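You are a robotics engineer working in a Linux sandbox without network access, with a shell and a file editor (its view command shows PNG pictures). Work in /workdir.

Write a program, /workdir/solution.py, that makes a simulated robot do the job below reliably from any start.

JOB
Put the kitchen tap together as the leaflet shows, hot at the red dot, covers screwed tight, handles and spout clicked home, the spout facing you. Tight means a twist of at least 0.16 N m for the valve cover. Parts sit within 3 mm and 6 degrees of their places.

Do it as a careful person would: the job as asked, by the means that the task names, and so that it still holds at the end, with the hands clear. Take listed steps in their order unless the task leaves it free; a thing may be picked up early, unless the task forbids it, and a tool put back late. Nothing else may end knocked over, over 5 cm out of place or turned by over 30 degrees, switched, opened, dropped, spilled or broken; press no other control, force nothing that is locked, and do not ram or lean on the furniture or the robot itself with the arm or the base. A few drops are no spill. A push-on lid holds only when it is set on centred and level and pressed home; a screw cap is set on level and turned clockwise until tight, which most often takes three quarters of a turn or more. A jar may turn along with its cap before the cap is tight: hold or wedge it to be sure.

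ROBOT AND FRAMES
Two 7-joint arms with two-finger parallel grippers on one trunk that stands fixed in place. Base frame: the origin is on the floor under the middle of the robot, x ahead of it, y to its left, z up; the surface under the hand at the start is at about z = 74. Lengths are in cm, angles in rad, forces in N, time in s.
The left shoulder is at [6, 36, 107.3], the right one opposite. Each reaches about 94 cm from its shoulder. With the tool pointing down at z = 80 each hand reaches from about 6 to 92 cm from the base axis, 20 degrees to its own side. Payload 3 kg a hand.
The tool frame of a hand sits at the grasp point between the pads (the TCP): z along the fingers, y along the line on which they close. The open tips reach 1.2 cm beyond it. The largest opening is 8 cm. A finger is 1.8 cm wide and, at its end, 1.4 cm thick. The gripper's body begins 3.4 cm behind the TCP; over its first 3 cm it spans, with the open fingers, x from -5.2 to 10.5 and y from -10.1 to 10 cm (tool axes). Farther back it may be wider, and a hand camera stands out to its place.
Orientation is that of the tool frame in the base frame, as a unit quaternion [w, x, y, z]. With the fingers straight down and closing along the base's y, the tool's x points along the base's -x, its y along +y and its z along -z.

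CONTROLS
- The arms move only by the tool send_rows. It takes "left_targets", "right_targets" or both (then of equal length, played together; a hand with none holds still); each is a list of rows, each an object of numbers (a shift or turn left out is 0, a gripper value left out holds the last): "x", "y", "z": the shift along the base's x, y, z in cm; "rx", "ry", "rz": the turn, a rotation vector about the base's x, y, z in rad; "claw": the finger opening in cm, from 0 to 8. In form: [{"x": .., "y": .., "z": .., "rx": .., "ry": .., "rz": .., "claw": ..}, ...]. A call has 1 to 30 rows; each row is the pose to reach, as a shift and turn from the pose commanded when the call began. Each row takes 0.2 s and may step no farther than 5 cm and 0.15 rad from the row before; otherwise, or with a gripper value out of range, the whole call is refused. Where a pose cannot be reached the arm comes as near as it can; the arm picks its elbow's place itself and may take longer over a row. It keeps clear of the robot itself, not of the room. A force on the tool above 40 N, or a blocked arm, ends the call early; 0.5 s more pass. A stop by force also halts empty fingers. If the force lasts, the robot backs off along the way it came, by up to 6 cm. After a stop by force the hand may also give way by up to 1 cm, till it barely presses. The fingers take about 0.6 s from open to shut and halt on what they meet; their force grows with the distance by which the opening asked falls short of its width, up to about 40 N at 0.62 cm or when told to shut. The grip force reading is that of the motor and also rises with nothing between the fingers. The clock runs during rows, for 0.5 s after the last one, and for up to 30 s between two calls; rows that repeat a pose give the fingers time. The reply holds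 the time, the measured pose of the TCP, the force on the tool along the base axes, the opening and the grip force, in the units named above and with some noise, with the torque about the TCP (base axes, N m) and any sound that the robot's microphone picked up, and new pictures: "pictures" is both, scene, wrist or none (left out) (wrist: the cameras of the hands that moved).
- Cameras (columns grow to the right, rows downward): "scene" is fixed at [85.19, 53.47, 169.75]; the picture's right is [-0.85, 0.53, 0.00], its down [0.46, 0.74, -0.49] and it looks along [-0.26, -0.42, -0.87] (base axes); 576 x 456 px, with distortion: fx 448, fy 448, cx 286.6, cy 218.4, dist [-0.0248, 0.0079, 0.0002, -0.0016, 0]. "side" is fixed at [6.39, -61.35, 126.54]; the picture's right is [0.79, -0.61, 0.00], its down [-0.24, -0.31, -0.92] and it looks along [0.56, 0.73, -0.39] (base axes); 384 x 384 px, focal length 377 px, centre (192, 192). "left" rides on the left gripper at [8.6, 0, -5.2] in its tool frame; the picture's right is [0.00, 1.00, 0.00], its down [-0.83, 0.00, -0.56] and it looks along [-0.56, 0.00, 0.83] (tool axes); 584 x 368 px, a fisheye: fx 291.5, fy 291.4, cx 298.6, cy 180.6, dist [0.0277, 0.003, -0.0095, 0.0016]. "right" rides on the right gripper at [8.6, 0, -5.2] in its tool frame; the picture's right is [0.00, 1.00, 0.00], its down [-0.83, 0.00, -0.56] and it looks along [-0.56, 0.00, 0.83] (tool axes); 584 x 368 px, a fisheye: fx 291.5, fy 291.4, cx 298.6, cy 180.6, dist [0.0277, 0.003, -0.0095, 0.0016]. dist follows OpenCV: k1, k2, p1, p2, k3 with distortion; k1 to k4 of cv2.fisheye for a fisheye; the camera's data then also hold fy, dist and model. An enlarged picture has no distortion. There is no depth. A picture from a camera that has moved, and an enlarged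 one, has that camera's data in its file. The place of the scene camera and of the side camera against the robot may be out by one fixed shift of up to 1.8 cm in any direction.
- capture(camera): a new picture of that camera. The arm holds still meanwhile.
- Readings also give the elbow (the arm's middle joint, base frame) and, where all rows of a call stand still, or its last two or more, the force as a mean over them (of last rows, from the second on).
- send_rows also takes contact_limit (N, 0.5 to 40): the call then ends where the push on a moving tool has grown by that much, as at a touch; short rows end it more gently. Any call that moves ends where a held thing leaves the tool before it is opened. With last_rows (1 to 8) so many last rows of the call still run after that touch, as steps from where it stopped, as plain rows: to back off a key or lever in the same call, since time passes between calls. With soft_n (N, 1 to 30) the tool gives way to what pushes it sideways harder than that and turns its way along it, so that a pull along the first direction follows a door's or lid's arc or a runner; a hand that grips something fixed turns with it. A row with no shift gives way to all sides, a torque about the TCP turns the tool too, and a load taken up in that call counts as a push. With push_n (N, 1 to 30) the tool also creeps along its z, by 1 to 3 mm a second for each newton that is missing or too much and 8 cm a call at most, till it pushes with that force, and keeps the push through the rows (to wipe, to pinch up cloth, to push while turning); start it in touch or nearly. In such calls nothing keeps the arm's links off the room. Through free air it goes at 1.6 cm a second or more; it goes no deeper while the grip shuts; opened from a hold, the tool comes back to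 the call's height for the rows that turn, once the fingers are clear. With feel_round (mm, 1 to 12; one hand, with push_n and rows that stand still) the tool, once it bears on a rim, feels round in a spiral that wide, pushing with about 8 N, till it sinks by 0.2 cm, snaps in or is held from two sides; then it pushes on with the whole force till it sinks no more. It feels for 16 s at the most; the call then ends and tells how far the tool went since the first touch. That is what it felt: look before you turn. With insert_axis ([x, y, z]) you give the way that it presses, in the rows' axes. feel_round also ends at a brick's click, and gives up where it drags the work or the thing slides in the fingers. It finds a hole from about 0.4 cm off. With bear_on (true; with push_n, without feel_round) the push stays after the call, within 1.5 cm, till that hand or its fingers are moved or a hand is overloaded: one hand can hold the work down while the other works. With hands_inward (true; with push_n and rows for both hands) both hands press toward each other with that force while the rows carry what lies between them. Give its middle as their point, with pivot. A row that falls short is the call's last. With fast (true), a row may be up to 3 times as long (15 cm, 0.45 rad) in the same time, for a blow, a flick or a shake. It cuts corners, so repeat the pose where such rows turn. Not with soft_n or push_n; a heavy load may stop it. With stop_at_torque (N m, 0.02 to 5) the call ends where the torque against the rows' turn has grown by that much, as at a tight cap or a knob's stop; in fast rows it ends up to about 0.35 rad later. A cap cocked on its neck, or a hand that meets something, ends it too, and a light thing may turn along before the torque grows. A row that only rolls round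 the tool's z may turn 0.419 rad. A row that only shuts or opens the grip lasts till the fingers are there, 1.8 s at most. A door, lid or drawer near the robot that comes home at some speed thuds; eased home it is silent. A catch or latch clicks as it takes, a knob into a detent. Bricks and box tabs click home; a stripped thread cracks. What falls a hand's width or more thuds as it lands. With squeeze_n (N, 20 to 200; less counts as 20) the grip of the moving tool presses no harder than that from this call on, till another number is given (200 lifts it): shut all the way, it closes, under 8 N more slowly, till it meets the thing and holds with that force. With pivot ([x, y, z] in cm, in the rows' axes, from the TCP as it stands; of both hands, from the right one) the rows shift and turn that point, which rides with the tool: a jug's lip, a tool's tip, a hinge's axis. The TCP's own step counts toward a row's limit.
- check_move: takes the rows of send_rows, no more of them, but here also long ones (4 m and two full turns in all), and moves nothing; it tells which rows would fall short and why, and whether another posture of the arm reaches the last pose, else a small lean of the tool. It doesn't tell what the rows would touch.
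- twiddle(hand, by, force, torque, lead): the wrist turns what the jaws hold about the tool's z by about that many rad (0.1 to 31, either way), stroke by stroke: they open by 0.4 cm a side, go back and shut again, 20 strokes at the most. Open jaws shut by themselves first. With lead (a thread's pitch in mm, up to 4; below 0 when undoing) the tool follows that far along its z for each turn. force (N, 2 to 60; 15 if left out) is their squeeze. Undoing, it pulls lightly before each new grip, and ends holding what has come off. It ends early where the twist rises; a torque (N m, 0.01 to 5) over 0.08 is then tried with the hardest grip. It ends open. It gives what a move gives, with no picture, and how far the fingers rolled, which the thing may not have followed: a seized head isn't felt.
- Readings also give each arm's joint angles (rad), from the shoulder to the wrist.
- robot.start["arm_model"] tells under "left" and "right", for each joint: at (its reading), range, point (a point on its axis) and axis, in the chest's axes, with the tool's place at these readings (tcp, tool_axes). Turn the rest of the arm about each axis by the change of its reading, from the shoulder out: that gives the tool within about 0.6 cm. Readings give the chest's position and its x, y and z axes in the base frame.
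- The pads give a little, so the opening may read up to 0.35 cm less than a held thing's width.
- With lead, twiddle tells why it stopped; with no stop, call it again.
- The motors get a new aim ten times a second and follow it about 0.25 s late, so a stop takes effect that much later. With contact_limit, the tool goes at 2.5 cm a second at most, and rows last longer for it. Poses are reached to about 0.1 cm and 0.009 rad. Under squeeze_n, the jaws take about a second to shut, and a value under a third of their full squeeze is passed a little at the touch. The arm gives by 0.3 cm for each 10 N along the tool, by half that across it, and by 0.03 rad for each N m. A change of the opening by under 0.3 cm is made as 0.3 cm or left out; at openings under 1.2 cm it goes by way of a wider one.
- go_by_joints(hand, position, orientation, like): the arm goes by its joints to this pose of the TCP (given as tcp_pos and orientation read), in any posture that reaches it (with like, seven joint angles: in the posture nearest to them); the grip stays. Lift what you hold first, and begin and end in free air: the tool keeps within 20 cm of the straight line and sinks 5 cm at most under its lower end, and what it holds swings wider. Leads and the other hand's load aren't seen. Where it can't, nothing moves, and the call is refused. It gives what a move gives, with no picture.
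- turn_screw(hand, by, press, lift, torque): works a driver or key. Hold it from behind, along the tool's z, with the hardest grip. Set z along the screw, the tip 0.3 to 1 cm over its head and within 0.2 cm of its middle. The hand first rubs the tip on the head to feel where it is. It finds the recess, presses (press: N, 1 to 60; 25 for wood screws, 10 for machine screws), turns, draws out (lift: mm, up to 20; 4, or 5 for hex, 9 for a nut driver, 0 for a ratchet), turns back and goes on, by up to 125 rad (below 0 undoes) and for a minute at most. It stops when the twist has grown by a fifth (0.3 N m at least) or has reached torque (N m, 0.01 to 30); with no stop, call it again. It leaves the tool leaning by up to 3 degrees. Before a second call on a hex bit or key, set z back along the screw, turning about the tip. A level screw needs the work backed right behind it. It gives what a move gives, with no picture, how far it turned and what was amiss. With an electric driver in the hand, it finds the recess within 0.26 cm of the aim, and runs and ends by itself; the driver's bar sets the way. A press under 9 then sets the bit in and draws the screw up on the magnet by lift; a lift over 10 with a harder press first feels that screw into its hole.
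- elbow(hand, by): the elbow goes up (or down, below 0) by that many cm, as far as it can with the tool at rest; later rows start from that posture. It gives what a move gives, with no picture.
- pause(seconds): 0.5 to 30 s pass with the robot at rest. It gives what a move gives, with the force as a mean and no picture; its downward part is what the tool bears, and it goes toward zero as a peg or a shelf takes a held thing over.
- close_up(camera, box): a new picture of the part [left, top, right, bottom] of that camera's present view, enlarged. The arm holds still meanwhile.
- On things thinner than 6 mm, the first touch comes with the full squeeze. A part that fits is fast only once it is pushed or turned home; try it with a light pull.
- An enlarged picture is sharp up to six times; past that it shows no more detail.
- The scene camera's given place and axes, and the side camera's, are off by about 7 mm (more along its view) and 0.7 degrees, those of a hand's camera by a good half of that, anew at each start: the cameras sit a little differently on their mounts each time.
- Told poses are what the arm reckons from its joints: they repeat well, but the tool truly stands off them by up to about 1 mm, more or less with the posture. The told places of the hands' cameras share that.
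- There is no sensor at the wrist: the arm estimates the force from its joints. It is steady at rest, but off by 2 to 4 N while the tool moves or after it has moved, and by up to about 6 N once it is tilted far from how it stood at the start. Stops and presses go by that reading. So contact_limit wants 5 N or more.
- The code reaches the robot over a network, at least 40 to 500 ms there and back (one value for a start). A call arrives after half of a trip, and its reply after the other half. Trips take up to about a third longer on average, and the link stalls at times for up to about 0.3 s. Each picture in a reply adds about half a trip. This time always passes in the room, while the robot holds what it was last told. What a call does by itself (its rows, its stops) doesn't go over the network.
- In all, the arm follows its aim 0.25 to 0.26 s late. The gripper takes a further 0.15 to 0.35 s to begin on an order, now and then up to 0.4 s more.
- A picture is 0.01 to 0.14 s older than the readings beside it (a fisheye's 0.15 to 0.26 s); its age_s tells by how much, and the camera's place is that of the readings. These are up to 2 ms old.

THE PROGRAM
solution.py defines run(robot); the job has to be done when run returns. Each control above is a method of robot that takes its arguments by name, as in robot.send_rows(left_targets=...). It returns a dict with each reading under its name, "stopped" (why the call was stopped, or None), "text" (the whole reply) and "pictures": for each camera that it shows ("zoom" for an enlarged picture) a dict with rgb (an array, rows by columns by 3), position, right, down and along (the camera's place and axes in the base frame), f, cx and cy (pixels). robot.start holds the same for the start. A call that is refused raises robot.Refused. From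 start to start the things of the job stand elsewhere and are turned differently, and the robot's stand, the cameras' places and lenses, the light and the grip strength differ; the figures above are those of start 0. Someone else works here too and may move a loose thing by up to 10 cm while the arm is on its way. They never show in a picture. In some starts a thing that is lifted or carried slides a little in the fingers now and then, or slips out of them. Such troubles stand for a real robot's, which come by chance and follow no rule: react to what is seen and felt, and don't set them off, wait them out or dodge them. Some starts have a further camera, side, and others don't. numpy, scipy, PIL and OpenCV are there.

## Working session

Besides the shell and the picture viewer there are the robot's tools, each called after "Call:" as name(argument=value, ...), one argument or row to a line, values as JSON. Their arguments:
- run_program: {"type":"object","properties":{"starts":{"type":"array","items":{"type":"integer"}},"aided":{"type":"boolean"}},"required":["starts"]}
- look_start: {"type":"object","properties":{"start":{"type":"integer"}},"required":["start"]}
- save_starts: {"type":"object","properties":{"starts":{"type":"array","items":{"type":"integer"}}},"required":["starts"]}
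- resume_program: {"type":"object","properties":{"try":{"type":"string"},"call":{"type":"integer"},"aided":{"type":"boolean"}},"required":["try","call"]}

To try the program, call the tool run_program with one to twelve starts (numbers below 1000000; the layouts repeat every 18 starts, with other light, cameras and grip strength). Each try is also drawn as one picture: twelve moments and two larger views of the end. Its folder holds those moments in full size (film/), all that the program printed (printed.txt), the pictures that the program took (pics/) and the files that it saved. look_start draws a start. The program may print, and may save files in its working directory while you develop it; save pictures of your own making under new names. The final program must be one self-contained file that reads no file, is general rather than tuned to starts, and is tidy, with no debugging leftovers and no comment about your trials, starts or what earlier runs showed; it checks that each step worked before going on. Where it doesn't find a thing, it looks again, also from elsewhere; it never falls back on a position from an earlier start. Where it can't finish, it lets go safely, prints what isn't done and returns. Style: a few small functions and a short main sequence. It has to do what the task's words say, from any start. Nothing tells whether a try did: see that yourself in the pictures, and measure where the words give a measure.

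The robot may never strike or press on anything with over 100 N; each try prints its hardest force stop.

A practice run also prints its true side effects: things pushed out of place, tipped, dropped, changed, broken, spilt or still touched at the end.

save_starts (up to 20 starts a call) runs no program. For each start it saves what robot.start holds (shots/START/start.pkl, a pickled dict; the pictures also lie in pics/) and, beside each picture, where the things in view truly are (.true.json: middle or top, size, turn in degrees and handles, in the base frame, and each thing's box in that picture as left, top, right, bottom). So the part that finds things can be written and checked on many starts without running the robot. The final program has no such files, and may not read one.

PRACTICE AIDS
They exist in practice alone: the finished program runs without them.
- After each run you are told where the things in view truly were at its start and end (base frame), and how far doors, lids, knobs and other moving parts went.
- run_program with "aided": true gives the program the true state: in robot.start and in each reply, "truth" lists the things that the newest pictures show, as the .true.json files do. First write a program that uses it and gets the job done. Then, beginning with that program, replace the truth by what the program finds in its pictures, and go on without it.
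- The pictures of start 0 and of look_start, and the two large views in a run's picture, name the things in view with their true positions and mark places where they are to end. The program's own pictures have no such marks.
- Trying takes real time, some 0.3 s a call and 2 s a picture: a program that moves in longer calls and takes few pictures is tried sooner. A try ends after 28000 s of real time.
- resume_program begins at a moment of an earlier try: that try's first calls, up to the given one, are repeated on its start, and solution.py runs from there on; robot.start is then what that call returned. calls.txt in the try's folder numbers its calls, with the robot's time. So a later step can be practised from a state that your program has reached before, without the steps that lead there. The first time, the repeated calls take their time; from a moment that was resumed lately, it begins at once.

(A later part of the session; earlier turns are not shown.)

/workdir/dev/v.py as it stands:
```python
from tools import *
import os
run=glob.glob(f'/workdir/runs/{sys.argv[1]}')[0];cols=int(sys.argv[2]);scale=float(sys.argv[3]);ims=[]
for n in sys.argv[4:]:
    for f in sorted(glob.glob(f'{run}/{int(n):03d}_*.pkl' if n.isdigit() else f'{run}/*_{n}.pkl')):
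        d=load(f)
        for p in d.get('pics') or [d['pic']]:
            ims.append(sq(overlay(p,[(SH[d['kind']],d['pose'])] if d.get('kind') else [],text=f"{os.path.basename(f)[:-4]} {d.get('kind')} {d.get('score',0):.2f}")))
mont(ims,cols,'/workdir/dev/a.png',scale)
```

Call:
run_program(
  starts=[125,126,127,128,129,130,131,132,133,134,135,136],
)

```text
start 125: the program ran to its end; ended at 752 s after 304 calls; force stops 1, the hardest at 55 N; side effects: none; picture: runs/075_start125/film.png
truly, at the start (base frame, cm): hot tap valve middle [47.1, 10.4, 77.0], turned -33.0 degrees; cold tap valve middle [59.9, -5.7, 77.0], turned 82.0 degrees; spout bush middle [79.1, 29.2, 75.4], turned 159.0 degrees; valve cover middle [71.5, 28.0, 75.3], turned -123.0 degrees; hot tap handle middle [61.8, -21.2, 75.6], turned 22.0 degrees; valve cover middle [72.5, 35.1, 75.3], turned 1.0 degrees; cold tap handle middle [56.1, -33.2, 75.6], turned -163.0 degrees; tap spout middle [77.7, -31.5, 75.2], turned -129.0 degrees; tap leaflet middle [95.0, 12.2, 87.3], turned -87.0 degrees
truly, at the end (base frame, cm): hot tap valve middle [69.5, 6.5, 85.5], turned -30.0 degrees; cold tap valve middle [69.5, -8.5, 85.5], turned 150.0 degrees; spout bush middle [69.6, -1.0, 83.3], turned 147.0 degrees; valve cover middle [69.5, -8.5, 85.1], turned -122.0 degrees; hot tap handle middle [69.5, 6.5, 88.6], turned -1.0 degrees; valve cover middle [69.5, 6.5, 85.1], turned -24.0 degrees; cold tap handle middle [69.5, -8.5, 88.6], turned -180.0 degrees; tap spout middle [63.5, -0.9, 91.9], turned -90.0 degrees
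Trying again: the bush is not where it was.
The tap is together.

start 126: the program ran to its end; ended at 839 s after 308 calls; force stops 0; side effects: none; picture: runs/075_start126/film.png
truly, at the start (base frame, cm): hot tap valve middle [79.9, 9.4, 77.0], turned 50.0 degrees; cold tap valve middle [52.0, 29.0, 77.0], turned -117.0 degrees; spout bush middle [57.3, 22.6, 75.4], turned -11.0 degrees; valve cover middle [71.6, 47.5, 75.3], turned -61.0 degrees; hot tap handle middle [45.9, 3.0, 75.6], turned 135.0 degrees; valve cover middle [54.7, 43.4, 75.3], turned -149.0 degrees; cold tap handle middle [50.8, -12.5, 75.6], turned -40.0 degrees; tap spout middle [69.8, -16.6, 75.2], turned -122.0 degrees
truly, at the end (base frame, cm): hot tap valve middle [64.4, 21.5, 85.5], turned 29.0 degrees; cold tap valve middle [64.5, 6.5, 85.5], turned -150.0 degrees; spout bush middle [64.6, 14.0, 83.3], turned -61.0 degrees; valve cover middle [64.5, 21.5, 85.1], turned -80.0 degrees; hot tap handle middle [64.4, 21.5, 88.6], turned 179.0 degrees; valve cover middle [64.5, 6.5, 85.1], turned 170.0 degrees; cold tap handle middle [64.5, 6.5, 88.6], turned 0.0 degrees; tap spout middle [58.5, 14.0, 91.9], turned -89.0 degrees
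The tap is together.

start 127: the program ran to its end; ended at 748 s after 289 calls; force stops 0; side effects: none; picture: runs/075_start127/film.png
truly, at the start (base frame, cm): hot tap valve middle [73.8, 22.3, 77.0], turned -110.0 degrees; cold tap valve middle [51.4, 28.0, 77.0], turned -1.0 degrees; spout bush middle [81.5, 7.4, 75.4], turned 56.0 degrees; valve cover middle [84.8, 21.4, 75.3], turned -34.0 degrees; hot tap handle middle [54.6, -28.9, 75.6], turned 47.0 degrees; valve cover middle [69.1, 27.9, 75.3], turned -12.0 degrees; cold tap handle middle [53.0, -41.9, 75.6], turned 65.0 degrees; tap spout middle [75.2, -31.8, 75.2], turned -126.0 degrees
truly, at the end (base frame, cm): hot tap valve middle [69.5, 1.5, 85.5], turned -149.0 degrees; cold tap valve middle [69.5, -13.5, 85.5], turned 30.0 degrees; spout bush middle [69.5, -6.0, 83.3], turned 53.0 degrees; valve cover middle [69.5, -13.5, 85.1], turned -70.0 degrees; hot tap handle middle [69.5, 1.5, 88.6], turned 1.0 degrees; valve cover middle [69.5, 1.5, 85.1], turned -41.0 degrees; cold tap handle middle [69.5, -13.5, 88.6], turned 89.0 degrees; tap spout middle [63.5, -6.0, 91.9], turned -90.0 degrees
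The tap is together.

start 128: the program ran to its end; ended at 700 s after 285 calls; force stops 0; side effects: none; picture: runs/075_start128/film.png
truly, at the start (base frame, cm): hot tap valve middle [64.7, 27.8, 77.0], turned 25.0 degrees; cold tap valve middle [78.5, 32.6, 77.0], turned 9.0 degrees; spout bush middle [53.2, -3.2, 75.4], turned -38.0 degrees; valve cover middle [70.9, 29.8, 75.3], turned -96.0 degrees; hot tap handle middle [51.0, -13.8, 75.6], turned 95.0 degrees; valve cover middle [57.6, 38.2, 75.3], turned 79.0 degrees; cold tap handle middle [46.8, -24.9, 75.6], turned 66.0 degrees; tap spout middle [72.8, -31.3, 75.2], turned -125.0 degrees; tap leaflet middle [89.3, 5.1, 87.3], turned -94.0 degrees
truly, at the end (base frame, cm): hot tap valve middle [64.5, 6.5, 85.5], turned -29.0 degrees; cold tap valve middle [64.5, -8.5, 85.5], turned -27.0 degrees; spout bush middle [64.5, -1.0, 83.3], turned -37.0 degrees; valve cover middle [64.5, -8.5, 85.1], turned -116.0 degrees; hot tap handle middle [64.5, 6.5, 88.6], turned 91.0 degrees; valve cover middle [64.5, 6.5, 85.1], turned 53.0 degrees; cold tap handle middle [64.5, -8.5, 88.6], turned 90.0 degrees; tap spout middle [58.5, -1.1, 91.9], turned -89.0 degrees
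The tap is together.

start 129: the program ran to its end; ended at 745 s after 288 calls; force stops 0; side effects: none; picture: runs/075_start129/film.png
truly, at the start (base frame, cm): hot tap valve middle [54.2, 22.9, 77.0], turned -173.0 degrees; cold tap valve middle [85.6, 39.6, 77.0], turned -60.0 degrees; spout bush middle [76.8, 1.2, 75.4], turned 126.0 degrees; valve cover middle [66.8, 37.0, 75.3], turned 18.0 degrees; hot tap handle middle [58.1, -15.2, 75.6], turned 84.0 degrees; valve cover middle [52.7, 32.0, 75.3], turned -119.0 degrees; cold tap handle middle [41.5, -7.8, 75.6], turned -30.0 degrees; tap spout middle [77.1, -25.2, 75.2], turned -118.0 degrees
truly, at the end (base frame, cm): hot tap valve middle [64.5, 11.5, 85.5], turned 151.0 degrees; cold tap valve middle [64.5, -3.5, 85.5], turned -90.0 degrees; spout bush middle [64.5, 4.0, 83.3], turned -154.0 degrees; valve cover middle [64.5, 11.5, 85.1], turned 7.0 degrees; hot tap handle middle [64.5, 11.5, 88.6], turned 90.0 degrees; valve cover middle [64.5, -3.5, 85.1], turned -146.0 degrees; cold tap handle middle [64.5, -3.5, 88.6], turned -90.0 degrees; tap spout middle [58.5, 4.0, 91.9], turned -90.0 degrees
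The tap is together.

start 130: the program ran to its end; ended at 806 s after 311 calls; force stops 0; side effects: none; picture: runs/075_start130/film.png
truly, at the start (base frame, cm): hot tap valve middle [86.1, -15.3, 77.0], turned 139.0 degrees; cold tap valve middle [84.6, -4.3, 77.0], turned 180.0 degrees; spout bush middle [55.5, -6.2, 75.4], turned -160.0 degrees; valve cover middle [81.1, 25.4, 75.3], turned 35.0 degrees; hot tap handle middle [56.1, -19.7, 75.6], turned -100.0 degrees; valve cover middle [71.6, 23.6, 75.3], turned 119.0 degrees; cold tap handle middle [51.0, -38.0, 75.6], turned 77.0 degrees; tap spout middle [84.3, -33.0, 75.2], turned -126.0 degrees
truly, at the end (base frame, cm): hot tap valve middle [74.4, 1.5, 85.5], turned -148.0 degrees; cold tap valve middle [74.5, -13.5, 85.5], turned 90.0 degrees; spout bush middle [74.6, -5.9, 83.3], turned -178.0 degrees; valve cover middle [74.5, 1.5, 85.1], turned 19.0 degrees; hot tap handle middle [74.4, 1.5, 88.6], turned -89.0 degrees; valve cover middle [74.5, -13.5, 85.1], turned 127.0 degrees; cold tap handle middle [74.5, -13.5, 88.6], turned 91.0 degrees; tap spout middle [68.5, -6.0, 91.9], turned -90.0 degrees
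The tap is together.

start 131: the program ran to its end; ended at 735 s after 302 calls; force stops 0; side effects: none; picture: runs/075_start131/film.png
truly, at the start (base frame, cm): hot tap valve middle [63.9, 13.6, 77.0], turned -170.0 degrees; cold tap valve middle [64.3, 2.7, 77.0], turned 86.0 degrees; spout bush middle [57.7, -10.9, 75.4], turned -105.0 degrees; valve cover middle [91.4, 26.7, 75.3], turned -160.0 degrees; hot tap handle middle [59.5, -19.7, 75.6], turned -93.0 degrees; valve cover middle [68.4, 35.3, 75.3], turned 111.0 degrees; cold tap handle middle [63.1, -29.9, 75.6], turned 43.0 degrees; tap spout middle [79.9, -31.5, 75.2], turned -129.0 degrees
truly, at the end (base frame, cm): hot tap valve middle [74.5, 6.6, 85.5], turned 150.0 degrees; cold tap valve middle [74.5, -8.5, 85.5], turned 150.0 degrees; spout bush middle [74.4, -1.0, 83.3], turned -121.0 degrees; valve cover middle [74.5, -8.5, 85.1], turned 150.0 degrees; hot tap handle middle [74.5, 6.6, 88.6], turned -90.0 degrees; valve cover middle [74.5, 6.5, 85.1], turned 87.0 degrees; cold tap handle middle [74.5, -8.5, 88.6], turned 1.0 degrees; tap spout middle [68.5, -0.9, 91.9], turned -90.0 degrees
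Trying again: the handle is not where it was.
The tap is together.

start 132: the program ran to its end; ended at 701 s after 287 calls; force stops 0; side effects: none; picture: runs/075_start132/film.png
truly, at the start (base frame, cm): hot tap valve middle [80.2, 18.2, 77.0], turned 54.0 degrees; cold tap valve middle [49.8, 30.3, 77.0], turned 89.0 degrees; spout bush middle [64.5, 27.3, 75.4], turned 70.0 degrees; valve cover middle [78.4, 32.1, 75.3], turned -23.0 degrees; hot tap handle middle [59.8, -15.8, 75.6], turned 75.0 degrees; valve cover middle [63.1, 39.5, 75.3], turned -31.0 degrees; cold tap handle middle [71.1, -23.2, 75.6], turned -177.0 degrees; tap spout middle [83.5, -23.6, 75.2], turned -129.0 degrees
truly, at the end (base frame, cm): hot tap valve middle [74.5, 11.6, 85.5], turned 90.0 degrees; cold tap valve middle [74.5, -3.5, 85.5], turned 90.0 degrees; spout bush middle [74.5, 4.0, 83.3], turned 79.0 degrees; valve cover middle [74.5, -3.5, 85.1], turned -8.0 degrees; hot tap handle middle [74.5, 11.6, 88.6], turned 91.0 degrees; valve cover middle [74.5, 11.5, 85.1], turned -45.0 degrees; cold tap handle middle [74.5, -3.5, 88.6], turned -180.0 degrees; tap spout middle [68.5, 4.0, 91.9], turned -90.0 degrees
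The tap is together.

start 133: the program ran to its end; ended at 861 s after 365 calls; force stops 0; side effects: none; picture: runs/075_start133/film.png
truly, at the start (base frame, cm): hot tap valve middle [59.7, 15.2, 77.0], turned -42.0 degrees; cold tap valve middle [80.7, 10.1, 77.0], turned 34.0 degrees; spout bush middle [71.4, 49.3, 75.4], turned -3.0 degrees; valve cover middle [92.6, 31.3, 75.3], turned 84.0 degrees; hot tap handle middle [46.9, 0.2, 75.6], turned 57.0 degrees; valve cover middle [81.9, 38.1, 75.3], turned -119.0 degrees; cold tap handle middle [55.5, -19.7, 75.6], turned -18.0 degrees; tap spout middle [76.5, -23.1, 75.2], turned -130.0 degrees
truly, at the end (base frame, cm): hot tap valve middle [69.5, 16.4, 85.5], turned -49.0 degrees; cold tap valve middle [69.6, 1.5, 85.5], turned 150.0 degrees; spout bush middle [69.6, 9.0, 83.2], turned -30.0 degrees; valve cover middle [69.5, 1.5, 85.1], turned 129.0 degrees; hot tap handle middle [69.5, 16.4, 88.6], turned 91.0 degrees; valve cover middle [69.5, 16.5, 85.1], turned 29.0 degrees; cold tap handle middle [69.6, 1.5, 88.6], turned -1.0 degrees; tap spout middle [63.5, 9.0, 91.9], turned -90.0 degrees
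Trying again: the cover slipped out of the fingers.
Trying again: the cover slipped out of the fingers.
Trying again: the cover is not where it was.
The tap is together.

start 134: the program ran to its end; ended at 676 s after 285 calls; force stops 0; side effects: none; picture: runs/075_start134/film.png
truly, at the start (base frame, cm): hot tap valve middle [46.2, 27.8, 77.0], turned -15.0 degrees; cold tap valve middle [54.3, -3.3, 77.0], turned 62.0 degrees; spout bush middle [42.9, -7.9, 75.4], turned -141.0 degrees; valve cover middle [78.8, 18.7, 75.3], turned -74.0 degrees; hot tap handle middle [52.8, -19.6, 75.6], turned 133.0 degrees; valve cover middle [68.0, 42.3, 75.3], turned -90.0 degrees; cold tap handle middle [56.2, -31.3, 75.6], turned 94.0 degrees; tap spout middle [73.5, -27.5, 75.2], turned -133.0 degrees
truly, at the end (base frame, cm): hot tap valve middle [64.6, 6.5, 85.5], turned -30.0 degrees; cold tap valve middle [64.5, -8.4, 85.5], turned -29.0 degrees; spout bush middle [64.6, -1.0, 83.3], turned -93.0 degrees; valve cover middle [64.5, -8.5, 85.1], turned -117.0 degrees; hot tap handle middle [64.6, 6.5, 88.6], turned -180.0 degrees; valve cover middle [64.5, 6.5, 85.1], turned -120.0 degrees; cold tap handle middle [64.5, -8.4, 88.6], turned 90.0 degrees; tap spout middle [58.5, -1.0, 91.9], turned -90.0 degrees
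The tap is together.

start 135: the program ran to its end; ended at 846 s after 353 calls; force stops 0; side effects: none; picture: runs/075_start135/film.png
truly, at the start (base frame, cm): hot tap valve middle [63.5, -9.5, 77.0], turned 67.0 degrees; cold tap valve middle [64.1, 8.8, 77.0], turned -17.0 degrees; spout bush middle [68.4, 21.6, 75.4], turned -141.0 degrees; valve cover middle [83.8, 22.8, 75.3], turned -159.0 degrees; hot tap handle middle [47.0, -8.3, 75.6], turned -137.0 degrees; valve cover middle [78.6, 31.9, 75.3], turned -179.0 degrees; cold tap handle middle [55.3, -27.3, 75.6], turned -136.0 degrees; tap spout middle [82.4, -38.2, 75.2], turned -154.0 degrees; tap leaflet middle [99.3, 3.8, 87.3], turned -89.0 degrees
truly, at the end (base frame, cm): hot tap valve middle [74.5, 1.5, 85.5], turned -58.0 degrees; cold tap valve middle [74.5, -13.5, 85.5], turned -30.0 degrees; spout bush middle [74.6, -6.0, 83.3], turned -129.0 degrees; valve cover middle [74.5, -13.5, 85.1], turned -169.0 degrees; hot tap handle middle [74.5, 1.5, 88.6], turned -91.0 degrees; valve cover middle [74.5, 1.5, 85.1], turned 150.0 degrees; cold tap handle middle [74.5, -13.5, 88.6], turned -180.0 degrees; tap spout middle [68.5, -6.0, 91.9], turned -90.0 degrees
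Trying again: the valve slipped out of the fingers.
Trying again: the handle is not where it was.
The tap is together.

start 136: the program ran to its end; ended at 696 s after 285 calls; force stops 0; side effects: none; picture: runs/075_start136/film.png
truly, at the start (base frame, cm): hot tap valve middle [63.8, 47.8, 77.0], turned 149.0 degrees; cold tap valve middle [47.3, 23.3, 77.0], turned -106.0 degrees; spout bush middle [83.9, 32.4, 75.4], turned 14.0 degrees; valve cover middle [67.5, 39.7, 75.3], turned 172.0 degrees; hot tap handle middle [49.0, -22.8, 75.6], turned -156.0 degrees; valve cover middle [47.7, 36.4, 75.3], turned -94.0 degrees; cold tap handle middle [57.8, -21.8, 75.6], turned 88.0 degrees; tap spout middle [70.7, -16.8, 75.2], turned -121.0 degrees
truly, at the end (base frame, cm): hot tap valve middle [64.5, 16.4, 85.5], turned 91.0 degrees; cold tap valve middle [64.6, 1.5, 85.5], turned -150.0 degrees; spout bush middle [64.5, 8.9, 83.3], turned -3.0 degrees; valve cover middle [64.5, 16.5, 85.1], turned 158.0 degrees; hot tap handle middle [64.5, 16.4, 88.6], turned -91.0 degrees; valve cover middle [64.5, 1.5, 85.1], turned -125.0 degrees; cold tap handle middle [64.6, 1.5, 88.6], turned 90.0 degrees; tap spout middle [58.5, 9.0, 91.9], turned -90.0 degrees
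The tap is together.
```

```bash
cd /workdir; grep -n -B6 -A6 "STOP.*force\|STOP.* N" runs/075_start125/log.txt | grep -v "   fit" | cut -c1-200 | head -40; du -sh runs/* | sort -h | tail -3; du -sh runs/075_start125/* | sort -h | tail -4
```

```text
208-  LOAD True 2.3 [ 0.25 -0.26  0.35] [ 0.04  0.02 -0.06] true-fit None
210-  shift [ 0.14 -0.    0.  ]
211-  push 8 left 0.18 off [-0.04  0.08] F [-0.1, -0.3, -0.8] True
212:  # 294 send_ro 724.8 heard: snap STOP the force on the tool passed its limit at 55 N (the readings
213-  push 30 left -0.03 off [-0.21  0.02] F [-4.1, -2.3, 0.3] True
478M	runs/051_start77
558M	runs/054_start91
783M	runs/051_start79
2.0M	runs/075_start125/157_fit.pkl
2.0M	runs/075_start125/158_fit.pkl
3.0M	runs/075_start125/film
38M	runs/075_start125/pics
```

```bash
cd /workdir; grep -H "passed its limit" runs/0[4-7]*/log.txt | sed 's/runs\///; s/\/log.txt//' | cut -c1-130; for d in runs/0[0-4]*_start* runs/05[0-4]*_start*; do rm -f $d/*_fit.pkl; done; du -sh runs
```

```text
047_start73:  # 115 send_ro 220.0 STOP the force on the tool passed its limit at 40 N (the readings
051_start79:  # 361 send_ro 840.4 STOP the force on the tool passed its limit at 40 N (the readings
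054_start94:  # 275 send_ro 794.6 STOP the force on the tool passed its limit at 78 N (the readings
057_start94:  # 12 send_ro 829.3 STOP the force on the tool passed its limit at 61 N (the readings
057_start94:  # 89 send_ro 1052.1 STOP the force on the tool passed its limit at 62 N (the readings
075_start125:  # 294 send_ro 724.8 heard: snap STOP the force on the tool passed its limit at 55 N (the readings
17G	runs
```

Call:
run_program(
  starts=[137,138,139,140,141,142,143,144,145,146,147,148],
)

```text
start 137: the program ran to its end; ended at 771 s after 316 calls; force stops 0; side effects: none; picture: runs/076_start137/film.png
truly, at the start (base frame, cm): hot tap valve middle [63.8, 29.1, 77.0], turned 56.0 degrees; cold tap valve middle [53.5, 7.3, 77.0], turned -71.0 degrees; spout bush middle [86.3, 24.4, 75.4], turned -80.0 degrees; valve cover middle [82.7, 45.9, 75.3], turned -98.0 degrees; hot tap handle middle [58.1, -3.6, 75.6], turned -24.0 degrees; valve cover middle [74.9, 39.2, 75.3], turned -154.0 degrees; cold tap handle middle [66.1, -14.3, 75.6], turned 36.0 degrees; tap spout middle [82.2, -16.2, 75.2], turned -124.0 degrees
truly, at the end (base frame, cm): hot tap valve middle [74.5, 16.6, 85.5], turned 27.0 degrees; cold tap valve middle [74.5, 1.5, 85.5], turned -29.0 degrees; spout bush middle [74.5, 9.0, 83.3], turned -64.0 degrees; valve cover middle [74.5, 16.5, 85.1], turned -150.0 degrees; hot tap handle middle [74.5, 16.6, 88.6], turned 1.0 degrees; valve cover middle [74.5, 1.5, 85.1], turned 162.0 degrees; cold tap handle middle [74.5, 1.5, 88.6], turned 0.0 degrees; tap spout middle [68.5, 8.9, 91.9], turned -89.0 degrees
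Trying again: the cover is not where it was.
The tap is together.

start 138: the program ran to its end; ended at 971 s after 412 calls; force stops 0; side effects: none; picture: runs/076_start138/film.png
truly, at the start (base frame, cm): hot tap valve middle [61.6, 27.5, 77.0], turned 63.0 degrees; cold tap valve middle [68.7, 28.6, 77.0], turned 86.0 degrees; spout bush middle [58.1, -8.2, 75.4], turned 156.0 degrees; valve cover middle [86.4, 34.2, 75.3], turned 38.0 degrees; hot tap handle middle [58.8, -16.3, 75.6], turned -65.0 degrees; valve cover middle [74.6, 37.7, 75.3], turned -62.0 degrees; cold tap handle middle [46.6, -23.1, 75.6], turned 23.0 degrees; tap spout middle [74.2, -32.4, 75.2], turned -122.0 degrees; tap leaflet middle [94.0, 7.2, 87.3], turned -89.0 degrees
truly, at the end (base frame, cm): hot tap valve middle [69.5, 6.5, 85.5], turned -21.0 degrees; cold tap valve middle [69.4, -8.5, 85.5], turned 90.0 degrees; spout bush middle [69.6, -0.9, 83.3], turned 157.0 degrees; valve cover middle [69.5, -8.5, 85.1], turned -13.0 degrees; hot tap handle middle [69.5, 6.5, 88.6], turned -1.0 degrees; valve cover middle [69.5, 6.5, 85.1], turned -49.0 degrees; cold tap handle middle [69.4, -8.5, 88.6], turned 1.0 degrees; tap spout middle [63.5, -0.9, 91.9], turned -90.0 degrees
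Trying again: the cover slipped out of the fingers.
Trying again: the cover is not where it was.
Trying again: the cover in the jaws is not as it should be.
Trying again: the cover slipped out of the fingers.
The tap is together.

start 139: the program ran to its end; ended at 704 s after 296 calls; force stops 0; side effects: none; picture: runs/076_start139/film.png
truly, at the start (base frame, cm): hot tap valve middle [47.2, 22.3, 77.0], turned -173.0 degrees; cold tap valve middle [78.5, 26.3, 77.0], turned 89.0 degrees; spout bush middle [55.1, 9.6, 75.4], turned -127.0 degrees; valve cover middle [73.3, 48.7, 75.3], turned -20.0 degrees; hot tap handle middle [50.3, 1.9, 75.6], turned -2.0 degrees; valve cover middle [60.0, 45.5, 75.3], turned -100.0 degrees; cold tap handle middle [54.7, -11.1, 75.6], turned -99.0 degrees; tap spout middle [70.8, -16.1, 75.2], turned -119.0 degrees
truly, at the end (base frame, cm): hot tap valve middle [64.5, 21.5, 85.5], turned -150.0 degrees; cold tap valve middle [64.5, 6.5, 85.5], turned -31.0 degrees; spout bush middle [64.5, 14.0, 83.3], turned -155.0 degrees; valve cover middle [64.5, 21.5, 85.1], turned -42.0 degrees; hot tap handle middle [64.5, 21.5, 88.6], turned 0.0 degrees; valve cover middle [64.5, 6.5, 85.1], turned -148.0 degrees; cold tap handle middle [64.5, 6.5, 88.6], turned -90.0 degrees; tap spout middle [58.5, 14.0, 91.9], turned -90.0 degrees
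Trying again: the handle is not where it was.
The tap is together.

start 140: the program ran to its end; ended at 726 s after 300 calls; force stops 0; side effects: none; picture: runs/076_start140/film.png
truly, at the start (base frame, cm): hot tap valve middle [71.1, -2.7, 77.0], turned 150.0 degrees; cold tap valve middle [76.6, 8.2, 77.0], turned 118.0 degrees; spout bush middle [50.1, -3.2, 75.4], turned 33.0 degrees; valve cover middle [78.3, 20.9, 75.3], turned 137.0 degrees; hot tap handle middle [48.6, -18.4, 75.6], turned 114.0 degrees; valve cover middle [68.4, 25.7, 75.3], turned 69.0 degrees; cold tap handle middle [42.8, -30.5, 75.6], turned 19.0 degrees; tap spout middle [72.5, -35.3, 75.2], turned -150.0 degrees
truly, at the end (base frame, cm): hot tap valve middle [64.5, 1.5, 85.5], turned 28.0 degrees; cold tap valve middle [64.6, -13.5, 85.5], turned 88.0 degrees; spout bush middle [64.6, -5.9, 83.3], turned 2.0 degrees; valve cover middle [64.5, -13.5, 85.1], turned 72.0 degrees; hot tap handle middle [64.5, 1.5, 88.6], turned 90.0 degrees; valve cover middle [64.5, 1.5, 85.1], turned 47.0 degrees; cold tap handle middle [64.6, -13.5, 88.6], turned 0.0 degrees; tap spout middle [58.5, -6.1, 91.9], turned -89.0 degrees
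Trying again: the cover is not where it was.
The tap is together.

start 141: the program ran to its end; ended at 726 s after 295 calls; force stops 0; side effects: none; picture: runs/076_start141/film.png
truly, at the start (base frame, cm): hot tap valve middle [57.0, 17.1, 77.0], turned -63.0 degrees; cold tap valve middle [77.2, 17.6, 77.0], turned -52.0 degrees; spout bush middle [78.5, 37.4, 75.4], turned 133.0 degrees; valve cover middle [64.8, 49.0, 75.3], turned 175.0 degrees; hot tap handle middle [39.5, 0.8, 75.6], turned 61.0 degrees; valve cover middle [54.3, 34.6, 75.3], turned -174.0 degrees; cold tap handle middle [50.9, -22.0, 75.6], turned -84.0 degrees; tap spout middle [74.3, -22.8, 75.2], turned -119.0 degrees
truly, at the end (base frame, cm): hot tap valve middle [64.5, 16.5, 85.5], turned -149.0 degrees; cold tap valve middle [64.5, 1.5, 85.5], turned -89.0 degrees; spout bush middle [64.6, 9.0, 83.3], turned 115.0 degrees; valve cover middle [64.5, 16.5, 85.1], turned 142.0 degrees; hot tap handle middle [64.5, 16.5, 88.6], turned 91.0 degrees; valve cover middle [64.5, 1.5, 85.1], turned 149.0 degrees; cold tap handle middle [64.5, 1.5, 88.6], turned -90.0 degrees; tap spout middle [58.5, 9.0, 91.9], turned -90.0 degrees
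The tap is together.

start 142: the program ran to its end; ended at 867 s after 303 calls; force stops 0; side effects: none; picture: runs/076_start142/film.png
truly, at the start (base frame, cm): hot tap valve middle [83.6, -0.1, 77.0], turned -109.0 degrees; cold tap valve middle [51.5, 8.4, 77.0], turned -123.0 degrees; spout bush middle [52.1, -10.3, 75.4], turned -150.0 degrees; valve cover middle [84.2, 27.2, 75.3], turned 35.0 degrees; hot tap handle middle [52.9, -19.5, 75.6], turned -35.0 degrees; valve cover middle [57.7, 9.3, 75.3], turned 162.0 degrees; cold tap handle middle [69.0, -39.5, 75.6], turned -152.0 degrees; tap spout middle [83.3, -30.3, 75.2], turned -118.0 degrees
truly, at the end (base frame, cm): hot tap valve middle [69.5, 6.5, 85.5], turned -148.0 degrees; cold tap valve middle [69.5, -8.5, 85.5], turned -90.0 degrees; spout bush middle [69.5, -0.9, 83.3], turned -173.0 degrees; valve cover middle [69.5, 6.5, 85.1], turned -18.0 degrees; hot tap handle middle [69.5, 6.5, 88.6], turned 0.0 degrees; valve cover middle [69.5, -8.5, 85.1], turned 98.0 degrees; cold tap handle middle [69.5, -8.5, 88.6], turned -180.0 degrees; tap spout middle [63.5, -1.0, 91.9], turned -90.0 degrees
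Trying again: the handle is not where it was.
The tap is together.

start 143: the program ran to its end; ended at 863 s after 354 calls; force stops 2, the hardest at 51 N; side effects: none; picture: runs/076_start143/film.png
truly, at the start (base frame, cm): hot tap valve middle [47.1, 10.4, 77.0], turned -33.0 degrees; cold tap valve middle [59.9, -5.7, 77.0], turned 82.0 degrees; spout bush middle [79.1, 29.2, 75.4], turned 159.0 degrees; valve cover middle [71.5, 28.0, 75.3], turned -123.0 degrees; hot tap handle middle [61.8, -21.2, 75.6], turned 22.0 degrees; valve cover middle [72.5, 35.0, 75.3], turned 1.0 degrees; cold tap handle middle [56.1, -33.3, 75.6], turned -163.0 degrees; tap spout middle [77.7, -31.6, 75.2], turned -129.0 degrees
truly, at the end (base frame, cm): hot tap valve middle [69.4, 6.5, 85.5], turned -31.0 degrees; cold tap valve middle [69.5, -8.5, 85.5], turned 150.0 degrees; spout bush middle [69.5, -1.0, 83.3], turned 147.0 degrees; valve cover middle [69.5, 6.5, 85.1], turned -143.0 degrees; hot tap handle middle [69.4, 6.5, 88.6], turned 0.0 degrees; valve cover middle [69.5, -8.5, 85.1], turned -176.0 degrees; cold tap handle middle [69.5, -8.5, 88.6], turned 180.0 degrees; tap spout middle [63.5, -0.9, 91.9], turned -91.0 degrees
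Trying again: the cover slipped out of the fingers.
The tap is together.

start 144: the program ran to its end; ended at 950 s after 357 calls; force stops 1, the hardest at 60 N; side effects: none; picture: runs/076_start144/film.png
truly, at the start (base frame, cm): hot tap valve middle [79.9, 9.4, 77.0], turned 50.0 degrees; cold tap valve middle [52.0, 29.0, 77.0], turned -117.0 degrees; spout bush middle [57.3, 22.6, 75.4], turned -11.0 degrees; valve cover middle [71.6, 47.5, 75.3], turned -61.0 degrees; hot tap handle middle [45.9, 3.0, 75.6], turned 135.0 degrees; valve cover middle [54.7, 43.4, 75.3], turned -149.0 degrees; cold tap handle middle [50.8, -12.5, 75.6], turned -40.0 degrees; tap spout middle [69.8, -16.6, 75.2], turned -122.0 degrees
truly, at the end (base frame, cm): hot tap valve middle [64.5, 21.6, 85.5], turned 30.0 degrees; cold tap valve middle [64.5, 6.5, 85.5], turned -150.0 degrees; spout bush middle [64.6, 14.0, 83.3], turned -60.0 degrees; valve cover middle [64.5, 21.5, 85.1], turned -80.0 degrees; hot tap handle middle [64.5, 21.6, 88.6], turned 0.0 degrees; valve cover middle [64.5, 6.5, 85.1], turned 170.0 degrees; cold tap handle middle [64.5, 6.5, 88.6], turned -1.0 degrees; tap spout middle [58.5, 14.0, 91.9], turned -90.0 degrees
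Trying again: the handle slipped out of the fingers.
Trying again: the handle slipped out of the fingers.
The tap is together.

start 145: the program ran to its end; ended at 800 s after 307 calls; force stops 0; side effects: none; picture: runs/076_start145/film.png
truly, at the start (base frame, cm): hot tap valve middle [73.8, 22.3, 77.0], turned -110.0 degrees; cold tap valve middle [51.4, 28.0, 77.0], turned -1.0 degrees; spout bush middle [81.5, 7.4, 75.4], turned 56.0 degrees; valve cover middle [84.8, 21.4, 75.3], turned -34.0 degrees; hot tap handle middle [54.6, -28.9, 75.6], turned 47.0 degrees; valve cover middle [69.1, 27.9, 75.3], turned -12.0 degrees; cold tap handle middle [53.0, -41.9, 75.6], turned 65.0 degrees; tap spout middle [75.2, -31.8, 75.2], turned -126.0 degrees
truly, at the end (base frame, cm): hot tap valve middle [69.5, 1.5, 85.5], turned -150.0 degrees; cold tap valve middle [69.5, -13.5, 85.5], turned 30.0 degrees; spout bush middle [69.6, -5.9, 83.3], turned 5.0 degrees; valve cover middle [69.5, -13.5, 85.1], turned -60.0 degrees; hot tap handle middle [69.5, 1.5, 88.6], turned 1.0 degrees; valve cover middle [69.5, 1.5, 85.1], turned -35.0 degrees; cold tap handle middle [69.5, -13.5, 88.6], turned 90.0 degrees; tap spout middle [63.5, -6.0, 91.9], turned -90.0 degrees
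The tap is together.

start 146: the program ran to its end; ended at 793 s after 298 calls; force stops 0; side effects: none; picture: runs/076_start146/film.png
truly, at the start (base frame, cm): hot tap valve middle [64.7, 27.8, 77.0], turned 25.0 degrees; cold tap valve middle [78.5, 32.6, 77.0], turned 9.0 degrees; spout bush middle [53.2, -3.2, 75.4], turned -38.0 degrees; valve cover middle [70.9, 29.8, 75.3], turned -96.0 degrees; hot tap handle middle [51.0, -13.8, 75.6], turned 95.0 degrees; valve cover middle [57.6, 38.2, 75.3], turned 79.0 degrees; cold tap handle middle [46.8, -24.9, 75.6], turned 66.0 degrees; tap spout middle [72.8, -31.2, 75.2], turned -125.0 degrees; tap leaflet middle [89.3, 5.1, 87.3], turned -94.0 degrees
truly, at the end (base frame, cm): hot tap valve middle [64.5, 6.5, 85.5], turned -31.0 degrees; cold tap valve middle [64.5, -8.4, 85.5], turned -29.0 degrees; spout bush middle [64.6, -1.0, 83.3], turned -24.0 degrees; valve cover middle [64.5, -8.5, 85.1], turned -124.0 degrees; hot tap handle middle [64.5, 6.5, 88.6], turned 91.0 degrees; valve cover middle [64.5, 6.5, 85.1], turned 52.0 degrees; cold tap handle middle [64.5, -8.4, 88.6], turned 89.0 degrees; tap spout middle [58.5, -0.9, 91.9], turned -90.0 degrees
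Trying again: the bush is not where it was.
The tap is together.

start 147: the program ran to its end; ended at 697 s after 285 calls; force stops 1, the hardest at 40 N; side effects: none; picture: runs/076_start147/film.png
truly, at the start (base frame, cm): hot tap valve middle [54.2, 22.9, 77.0], turned -173.0 degrees; cold tap valve middle [85.6, 39.6, 77.0], turned -60.0 degrees; spout bush middle [76.8, 1.2, 75.4], turned 126.0 degrees; valve cover middle [66.8, 37.0, 75.3], turned 18.0 degrees; hot tap handle middle [58.1, -15.2, 75.6], turned 84.0 degrees; valve cover middle [52.7, 32.0, 75.3], turned -119.0 degrees; cold tap handle middle [41.5, -7.8, 75.6], turned -30.0 degrees; tap spout middle [77.1, -25.2, 75.2], turned -118.0 degrees; tap leaflet middle [93.0, 14.6, 87.3], turned -86.0 degrees
truly, at the end (base frame, cm): hot tap valve middle [64.5, 11.5, 85.5], turned 150.0 degrees; cold tap valve middle [64.4, -3.5, 85.5], turned -91.0 degrees; spout bush middle [64.5, 4.0, 83.3], turned 118.0 degrees; valve cover middle [64.5, 11.5, 85.1], turned -8.0 degrees; hot tap handle middle [64.5, 11.5, 88.6], turned 91.0 degrees; valve cover middle [64.5, -3.5, 85.1], turned -149.0 degrees; cold tap handle middle [64.4, -3.5, 88.6], turned -90.0 degrees; tap spout middle [58.5, 4.0, 91.9], turned -90.0 degrees
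The tap is together.

start 148: the program ran to its end; ended at 837 s after 341 calls; force stops 0; side effects: none; picture: runs/076_start148/film.png
truly, at the start (base frame, cm): hot tap valve middle [86.1, -15.3, 77.0], turned 139.0 degrees; cold tap valve middle [84.6, -4.3, 77.0], turned 180.0 degrees; spout bush middle [55.5, -6.2, 75.4], turned -160.0 degrees; valve cover middle [81.1, 25.4, 75.3], turned 35.0 degrees; hot tap handle middle [56.1, -19.7, 75.6], turned -100.0 degrees; valve cover middle [71.6, 23.6, 75.3], turned 119.0 degrees; cold tap handle middle [51.0, -38.0, 75.6], turned 77.0 degrees; tap spout middle [84.3, -33.0, 75.2], turned -126.0 degrees
truly, at the end (base frame, cm): hot tap valve middle [74.5, 1.5, 85.5], turned -150.0 degrees; cold tap valve middle [74.5, -13.5, 85.5], turned 90.0 degrees; spout bush middle [74.5, -6.0, 83.3], turned 154.0 degrees; valve cover middle [74.5, 1.5, 85.1], turned 17.0 degrees; hot tap handle middle [74.5, 1.5, 88.6], turned -90.0 degrees; valve cover middle [74.5, -13.5, 85.1], turned 127.0 degrees; cold tap handle middle [74.5, -13.5, 88.6], turned 89.0 degrees; tap spout middle [68.5, -6.0, 91.9], turned -90.0 degrees
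Trying again: the valve slipped out of the fingers.
Trying again: the valve slipped out of the fingers.
The tap is together.
```

```bash
cd /workdir; for s in 143 144 147; do echo == $s; grep -v "   fit" runs/076_start$s/log.txt | grep -B5 -A3 "passed its limit" | cut -c1-190; done
```

```text
== 143
PLAN #118 cover  [72.6 35.  74.   0. ] ('left', 3.8, array([72.6, 35. , 76. , -0. , -0. , -0.9]), array([69.5,  6.4, 85.8, -0. , -0. , -1.3]), 0) cpu 2.1
  # 127 send_ro 225.8 STOP the held thing left the tool; the commanded pose is now the 
Trying again: the cover slipped out of the fingers.
   recognise 49 1.06 cover  [ 78.2   39.69  76.6  180.    -2.23] cpu 1.6
PLAN #137 cover  [ 78.2  39.7  76.6 180. ] ('left', 3.8, array([78.2, 39.7, 75.4, -0. , -0. , -0.8]), array([48. ,  0. , 75.4, -0. , -0. , -1.6]), 180) cpu 3.8
  # 145 send_ro 255.6 STOP the force on the tool passed its limit at 48 N (the readings
  # 146 send_ro 257.0 STOP the force on the tool passed its limit at 51 N (the readings
   load True 3.67 [ 0.06  0.03 -0.05] [ 0. -0. -0.] true-fit None
  push 6 left 0.02 off [0.07 0.02] F [-0.1, 0.3, 0.8] True
   recognise 59 1.06 cover  [ 48.01  -0.03  76.6  180.    -4.64] cpu 2.8
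== 144
  seen bush True (0.16, -4)
PLAN #322 spout  [63.1 -6.6 75.2 90. ] ('right', 2.2, array([ 64.4, -21.9,  75.6,   0.6,   0.3,  -1.1]), array([64.1, 13.5, 97.2,  0.9, -0.3,  1.8]), 0) cpu 0.2
  LOAD True 2.3 [ 0.01 -0.24  0.48] [ 0.07  0.01 -0.03] true-fit None
  shift [ 0.11 -0.04  0.  ]
  push 8 left 0.25 off [0.02 0.01] F [-2.9, 0.3, 2.8] True
  # 344 send_ro 915.9 heard: snap STOP the force on the tool passed its limit at 60 N (the readings
  push 30 left 0.07 off [-0.23 -0.02] F [-4.5, -1.9, 2.6] True
  seen spout True (-0.15, 0)
  seen handle True (0.02, 0)
== 147
   load True 3.23 [ 0.    0.09 -0.01] [-0.    0.   -0.02] true-fit None
  shift [-0.01  0.11  0.  ]
  push 8 left 1.53 off [ 0.12 -0.07] F [2.3, -1.2, -2.0] True
  seen bush False (1.54, -2)
  touch press_by_flange left [64.5  4.1 85.4 -0.  -0.   0.  -0.9]
  # 247 send_ro 613.0 STOP the force on the tool passed its limit at 40 N (the readings
  push 30 left -0.11 off [-0.03 -0.06] F [0.3, 2.6, 0.9] True
  seen bush True (-0.01, 0)
PLAN #253 spout  [ 69.5 -15.5  75.2  90. ] ('right', 2.2, array([ 72. , -30.7,  75.6,   0.6,   0.4,  -1. ]), array([64. ,  3.7, 97.2,  0.9, -0.3,  1.8]), 0) cpu 0.2
```

```bash
cd /workdir; grep -n "" runs/076_start143/log.txt | sed -n '/PLAN #137/,/PLAN #1[5-9]/p' | cut -c1-170; grep -E '^\[14[2-8],' runs/076_start143/joints.txt | cut -c1-70; cd dev; python3 v.py 076_start143 4 0.55 49 51 54 57
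```

```text
66:PLAN #137 cover  [ 78.2  39.7  76.6 180. ] ('left', 3.8, array([78.2, 39.7, 75.4, -0. , -0. , -0.8]), array([48. ,  0. , 75.4, -0. , -0. , -1.6]), 180) cpu 3.8
67:   fit 51 check_place cover 1.04 [ 78.14  39.7   76.6  180.     7.23]
68:   fit 52 check_place cover 1.05 [ 78.14  39.7   76.6  180.     2.08]
69:   fit 53 check_place cover 1.03 [ 78.14  39.7   76.6  180.    -2.2 ]
70:   fit 54 check_place cover 1.04 [ 78.14  39.69  76.6  180.    -4.43]
71:   fit 55 check_place cover 1.01 [ 78.14  39.69  76.6  180.    -2.27]
72:   fit 56 check_place cover 1.01 [ 78.14  39.69  76.6  180.     4.7 ]
73:  # 145 send_ro 255.6 STOP the force on the tool passed its limit at 48 N (the readings
74:  # 146 send_ro 257.0 STOP the force on the tool passed its limit at 51 N (the readings
75:   fit 57 check_load cover 0.97 [ 48.04   0.08  85.63 179.63 -44.91]
76:   fit 58 check_load cover 0.96 [ 48.04   0.09  85.63 179.63 -44.95]
77:   load True 3.67 [ 0.06  0.03 -0.05] [ 0. -0. -0.] true-fit None
78:  push 6 left 0.02 off [0.07 0.02] F [-0.1, 0.3, 0.8] True
79:   recognise 59 1.06 cover  [ 48.01  -0.03  76.6  180.    -4.64] cpu 2.8
80:PLAN #157 cover  [71.6 27.9 74.   0. ] ('left', 3.8, array([71.6, 27.9, 76. , -0. , -0. , -0.9]), array([69.5,  6.4, 85.8, -0. , -0. , -1.3]), 0) cpu 2.1
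[142, "left", [78.11, 39.73, 79.87], [35.69, 38.19, 120.7], [-0.087, 0
[144, "left", [78.15, 39.66, 75.36], [36.81, 38.31, 118.02], [-0.086, 
[145, "left", [78.14, 39.66, 75.35], [36.81, 38.31, 118.02], [-0.086, 
[146, "left", [78.11, 39.64, 75.36], [36.71, 38.29, 118.1], [-0.086, 0
[147, "left", [78.03, 39.64, 84.42], [34.41, 38.21, 123.29], [-0.093, 
[148, "left", [48.01, 0.0, 84.34], [23.5, 26.59, 133.19], [0.356, 0.40
```

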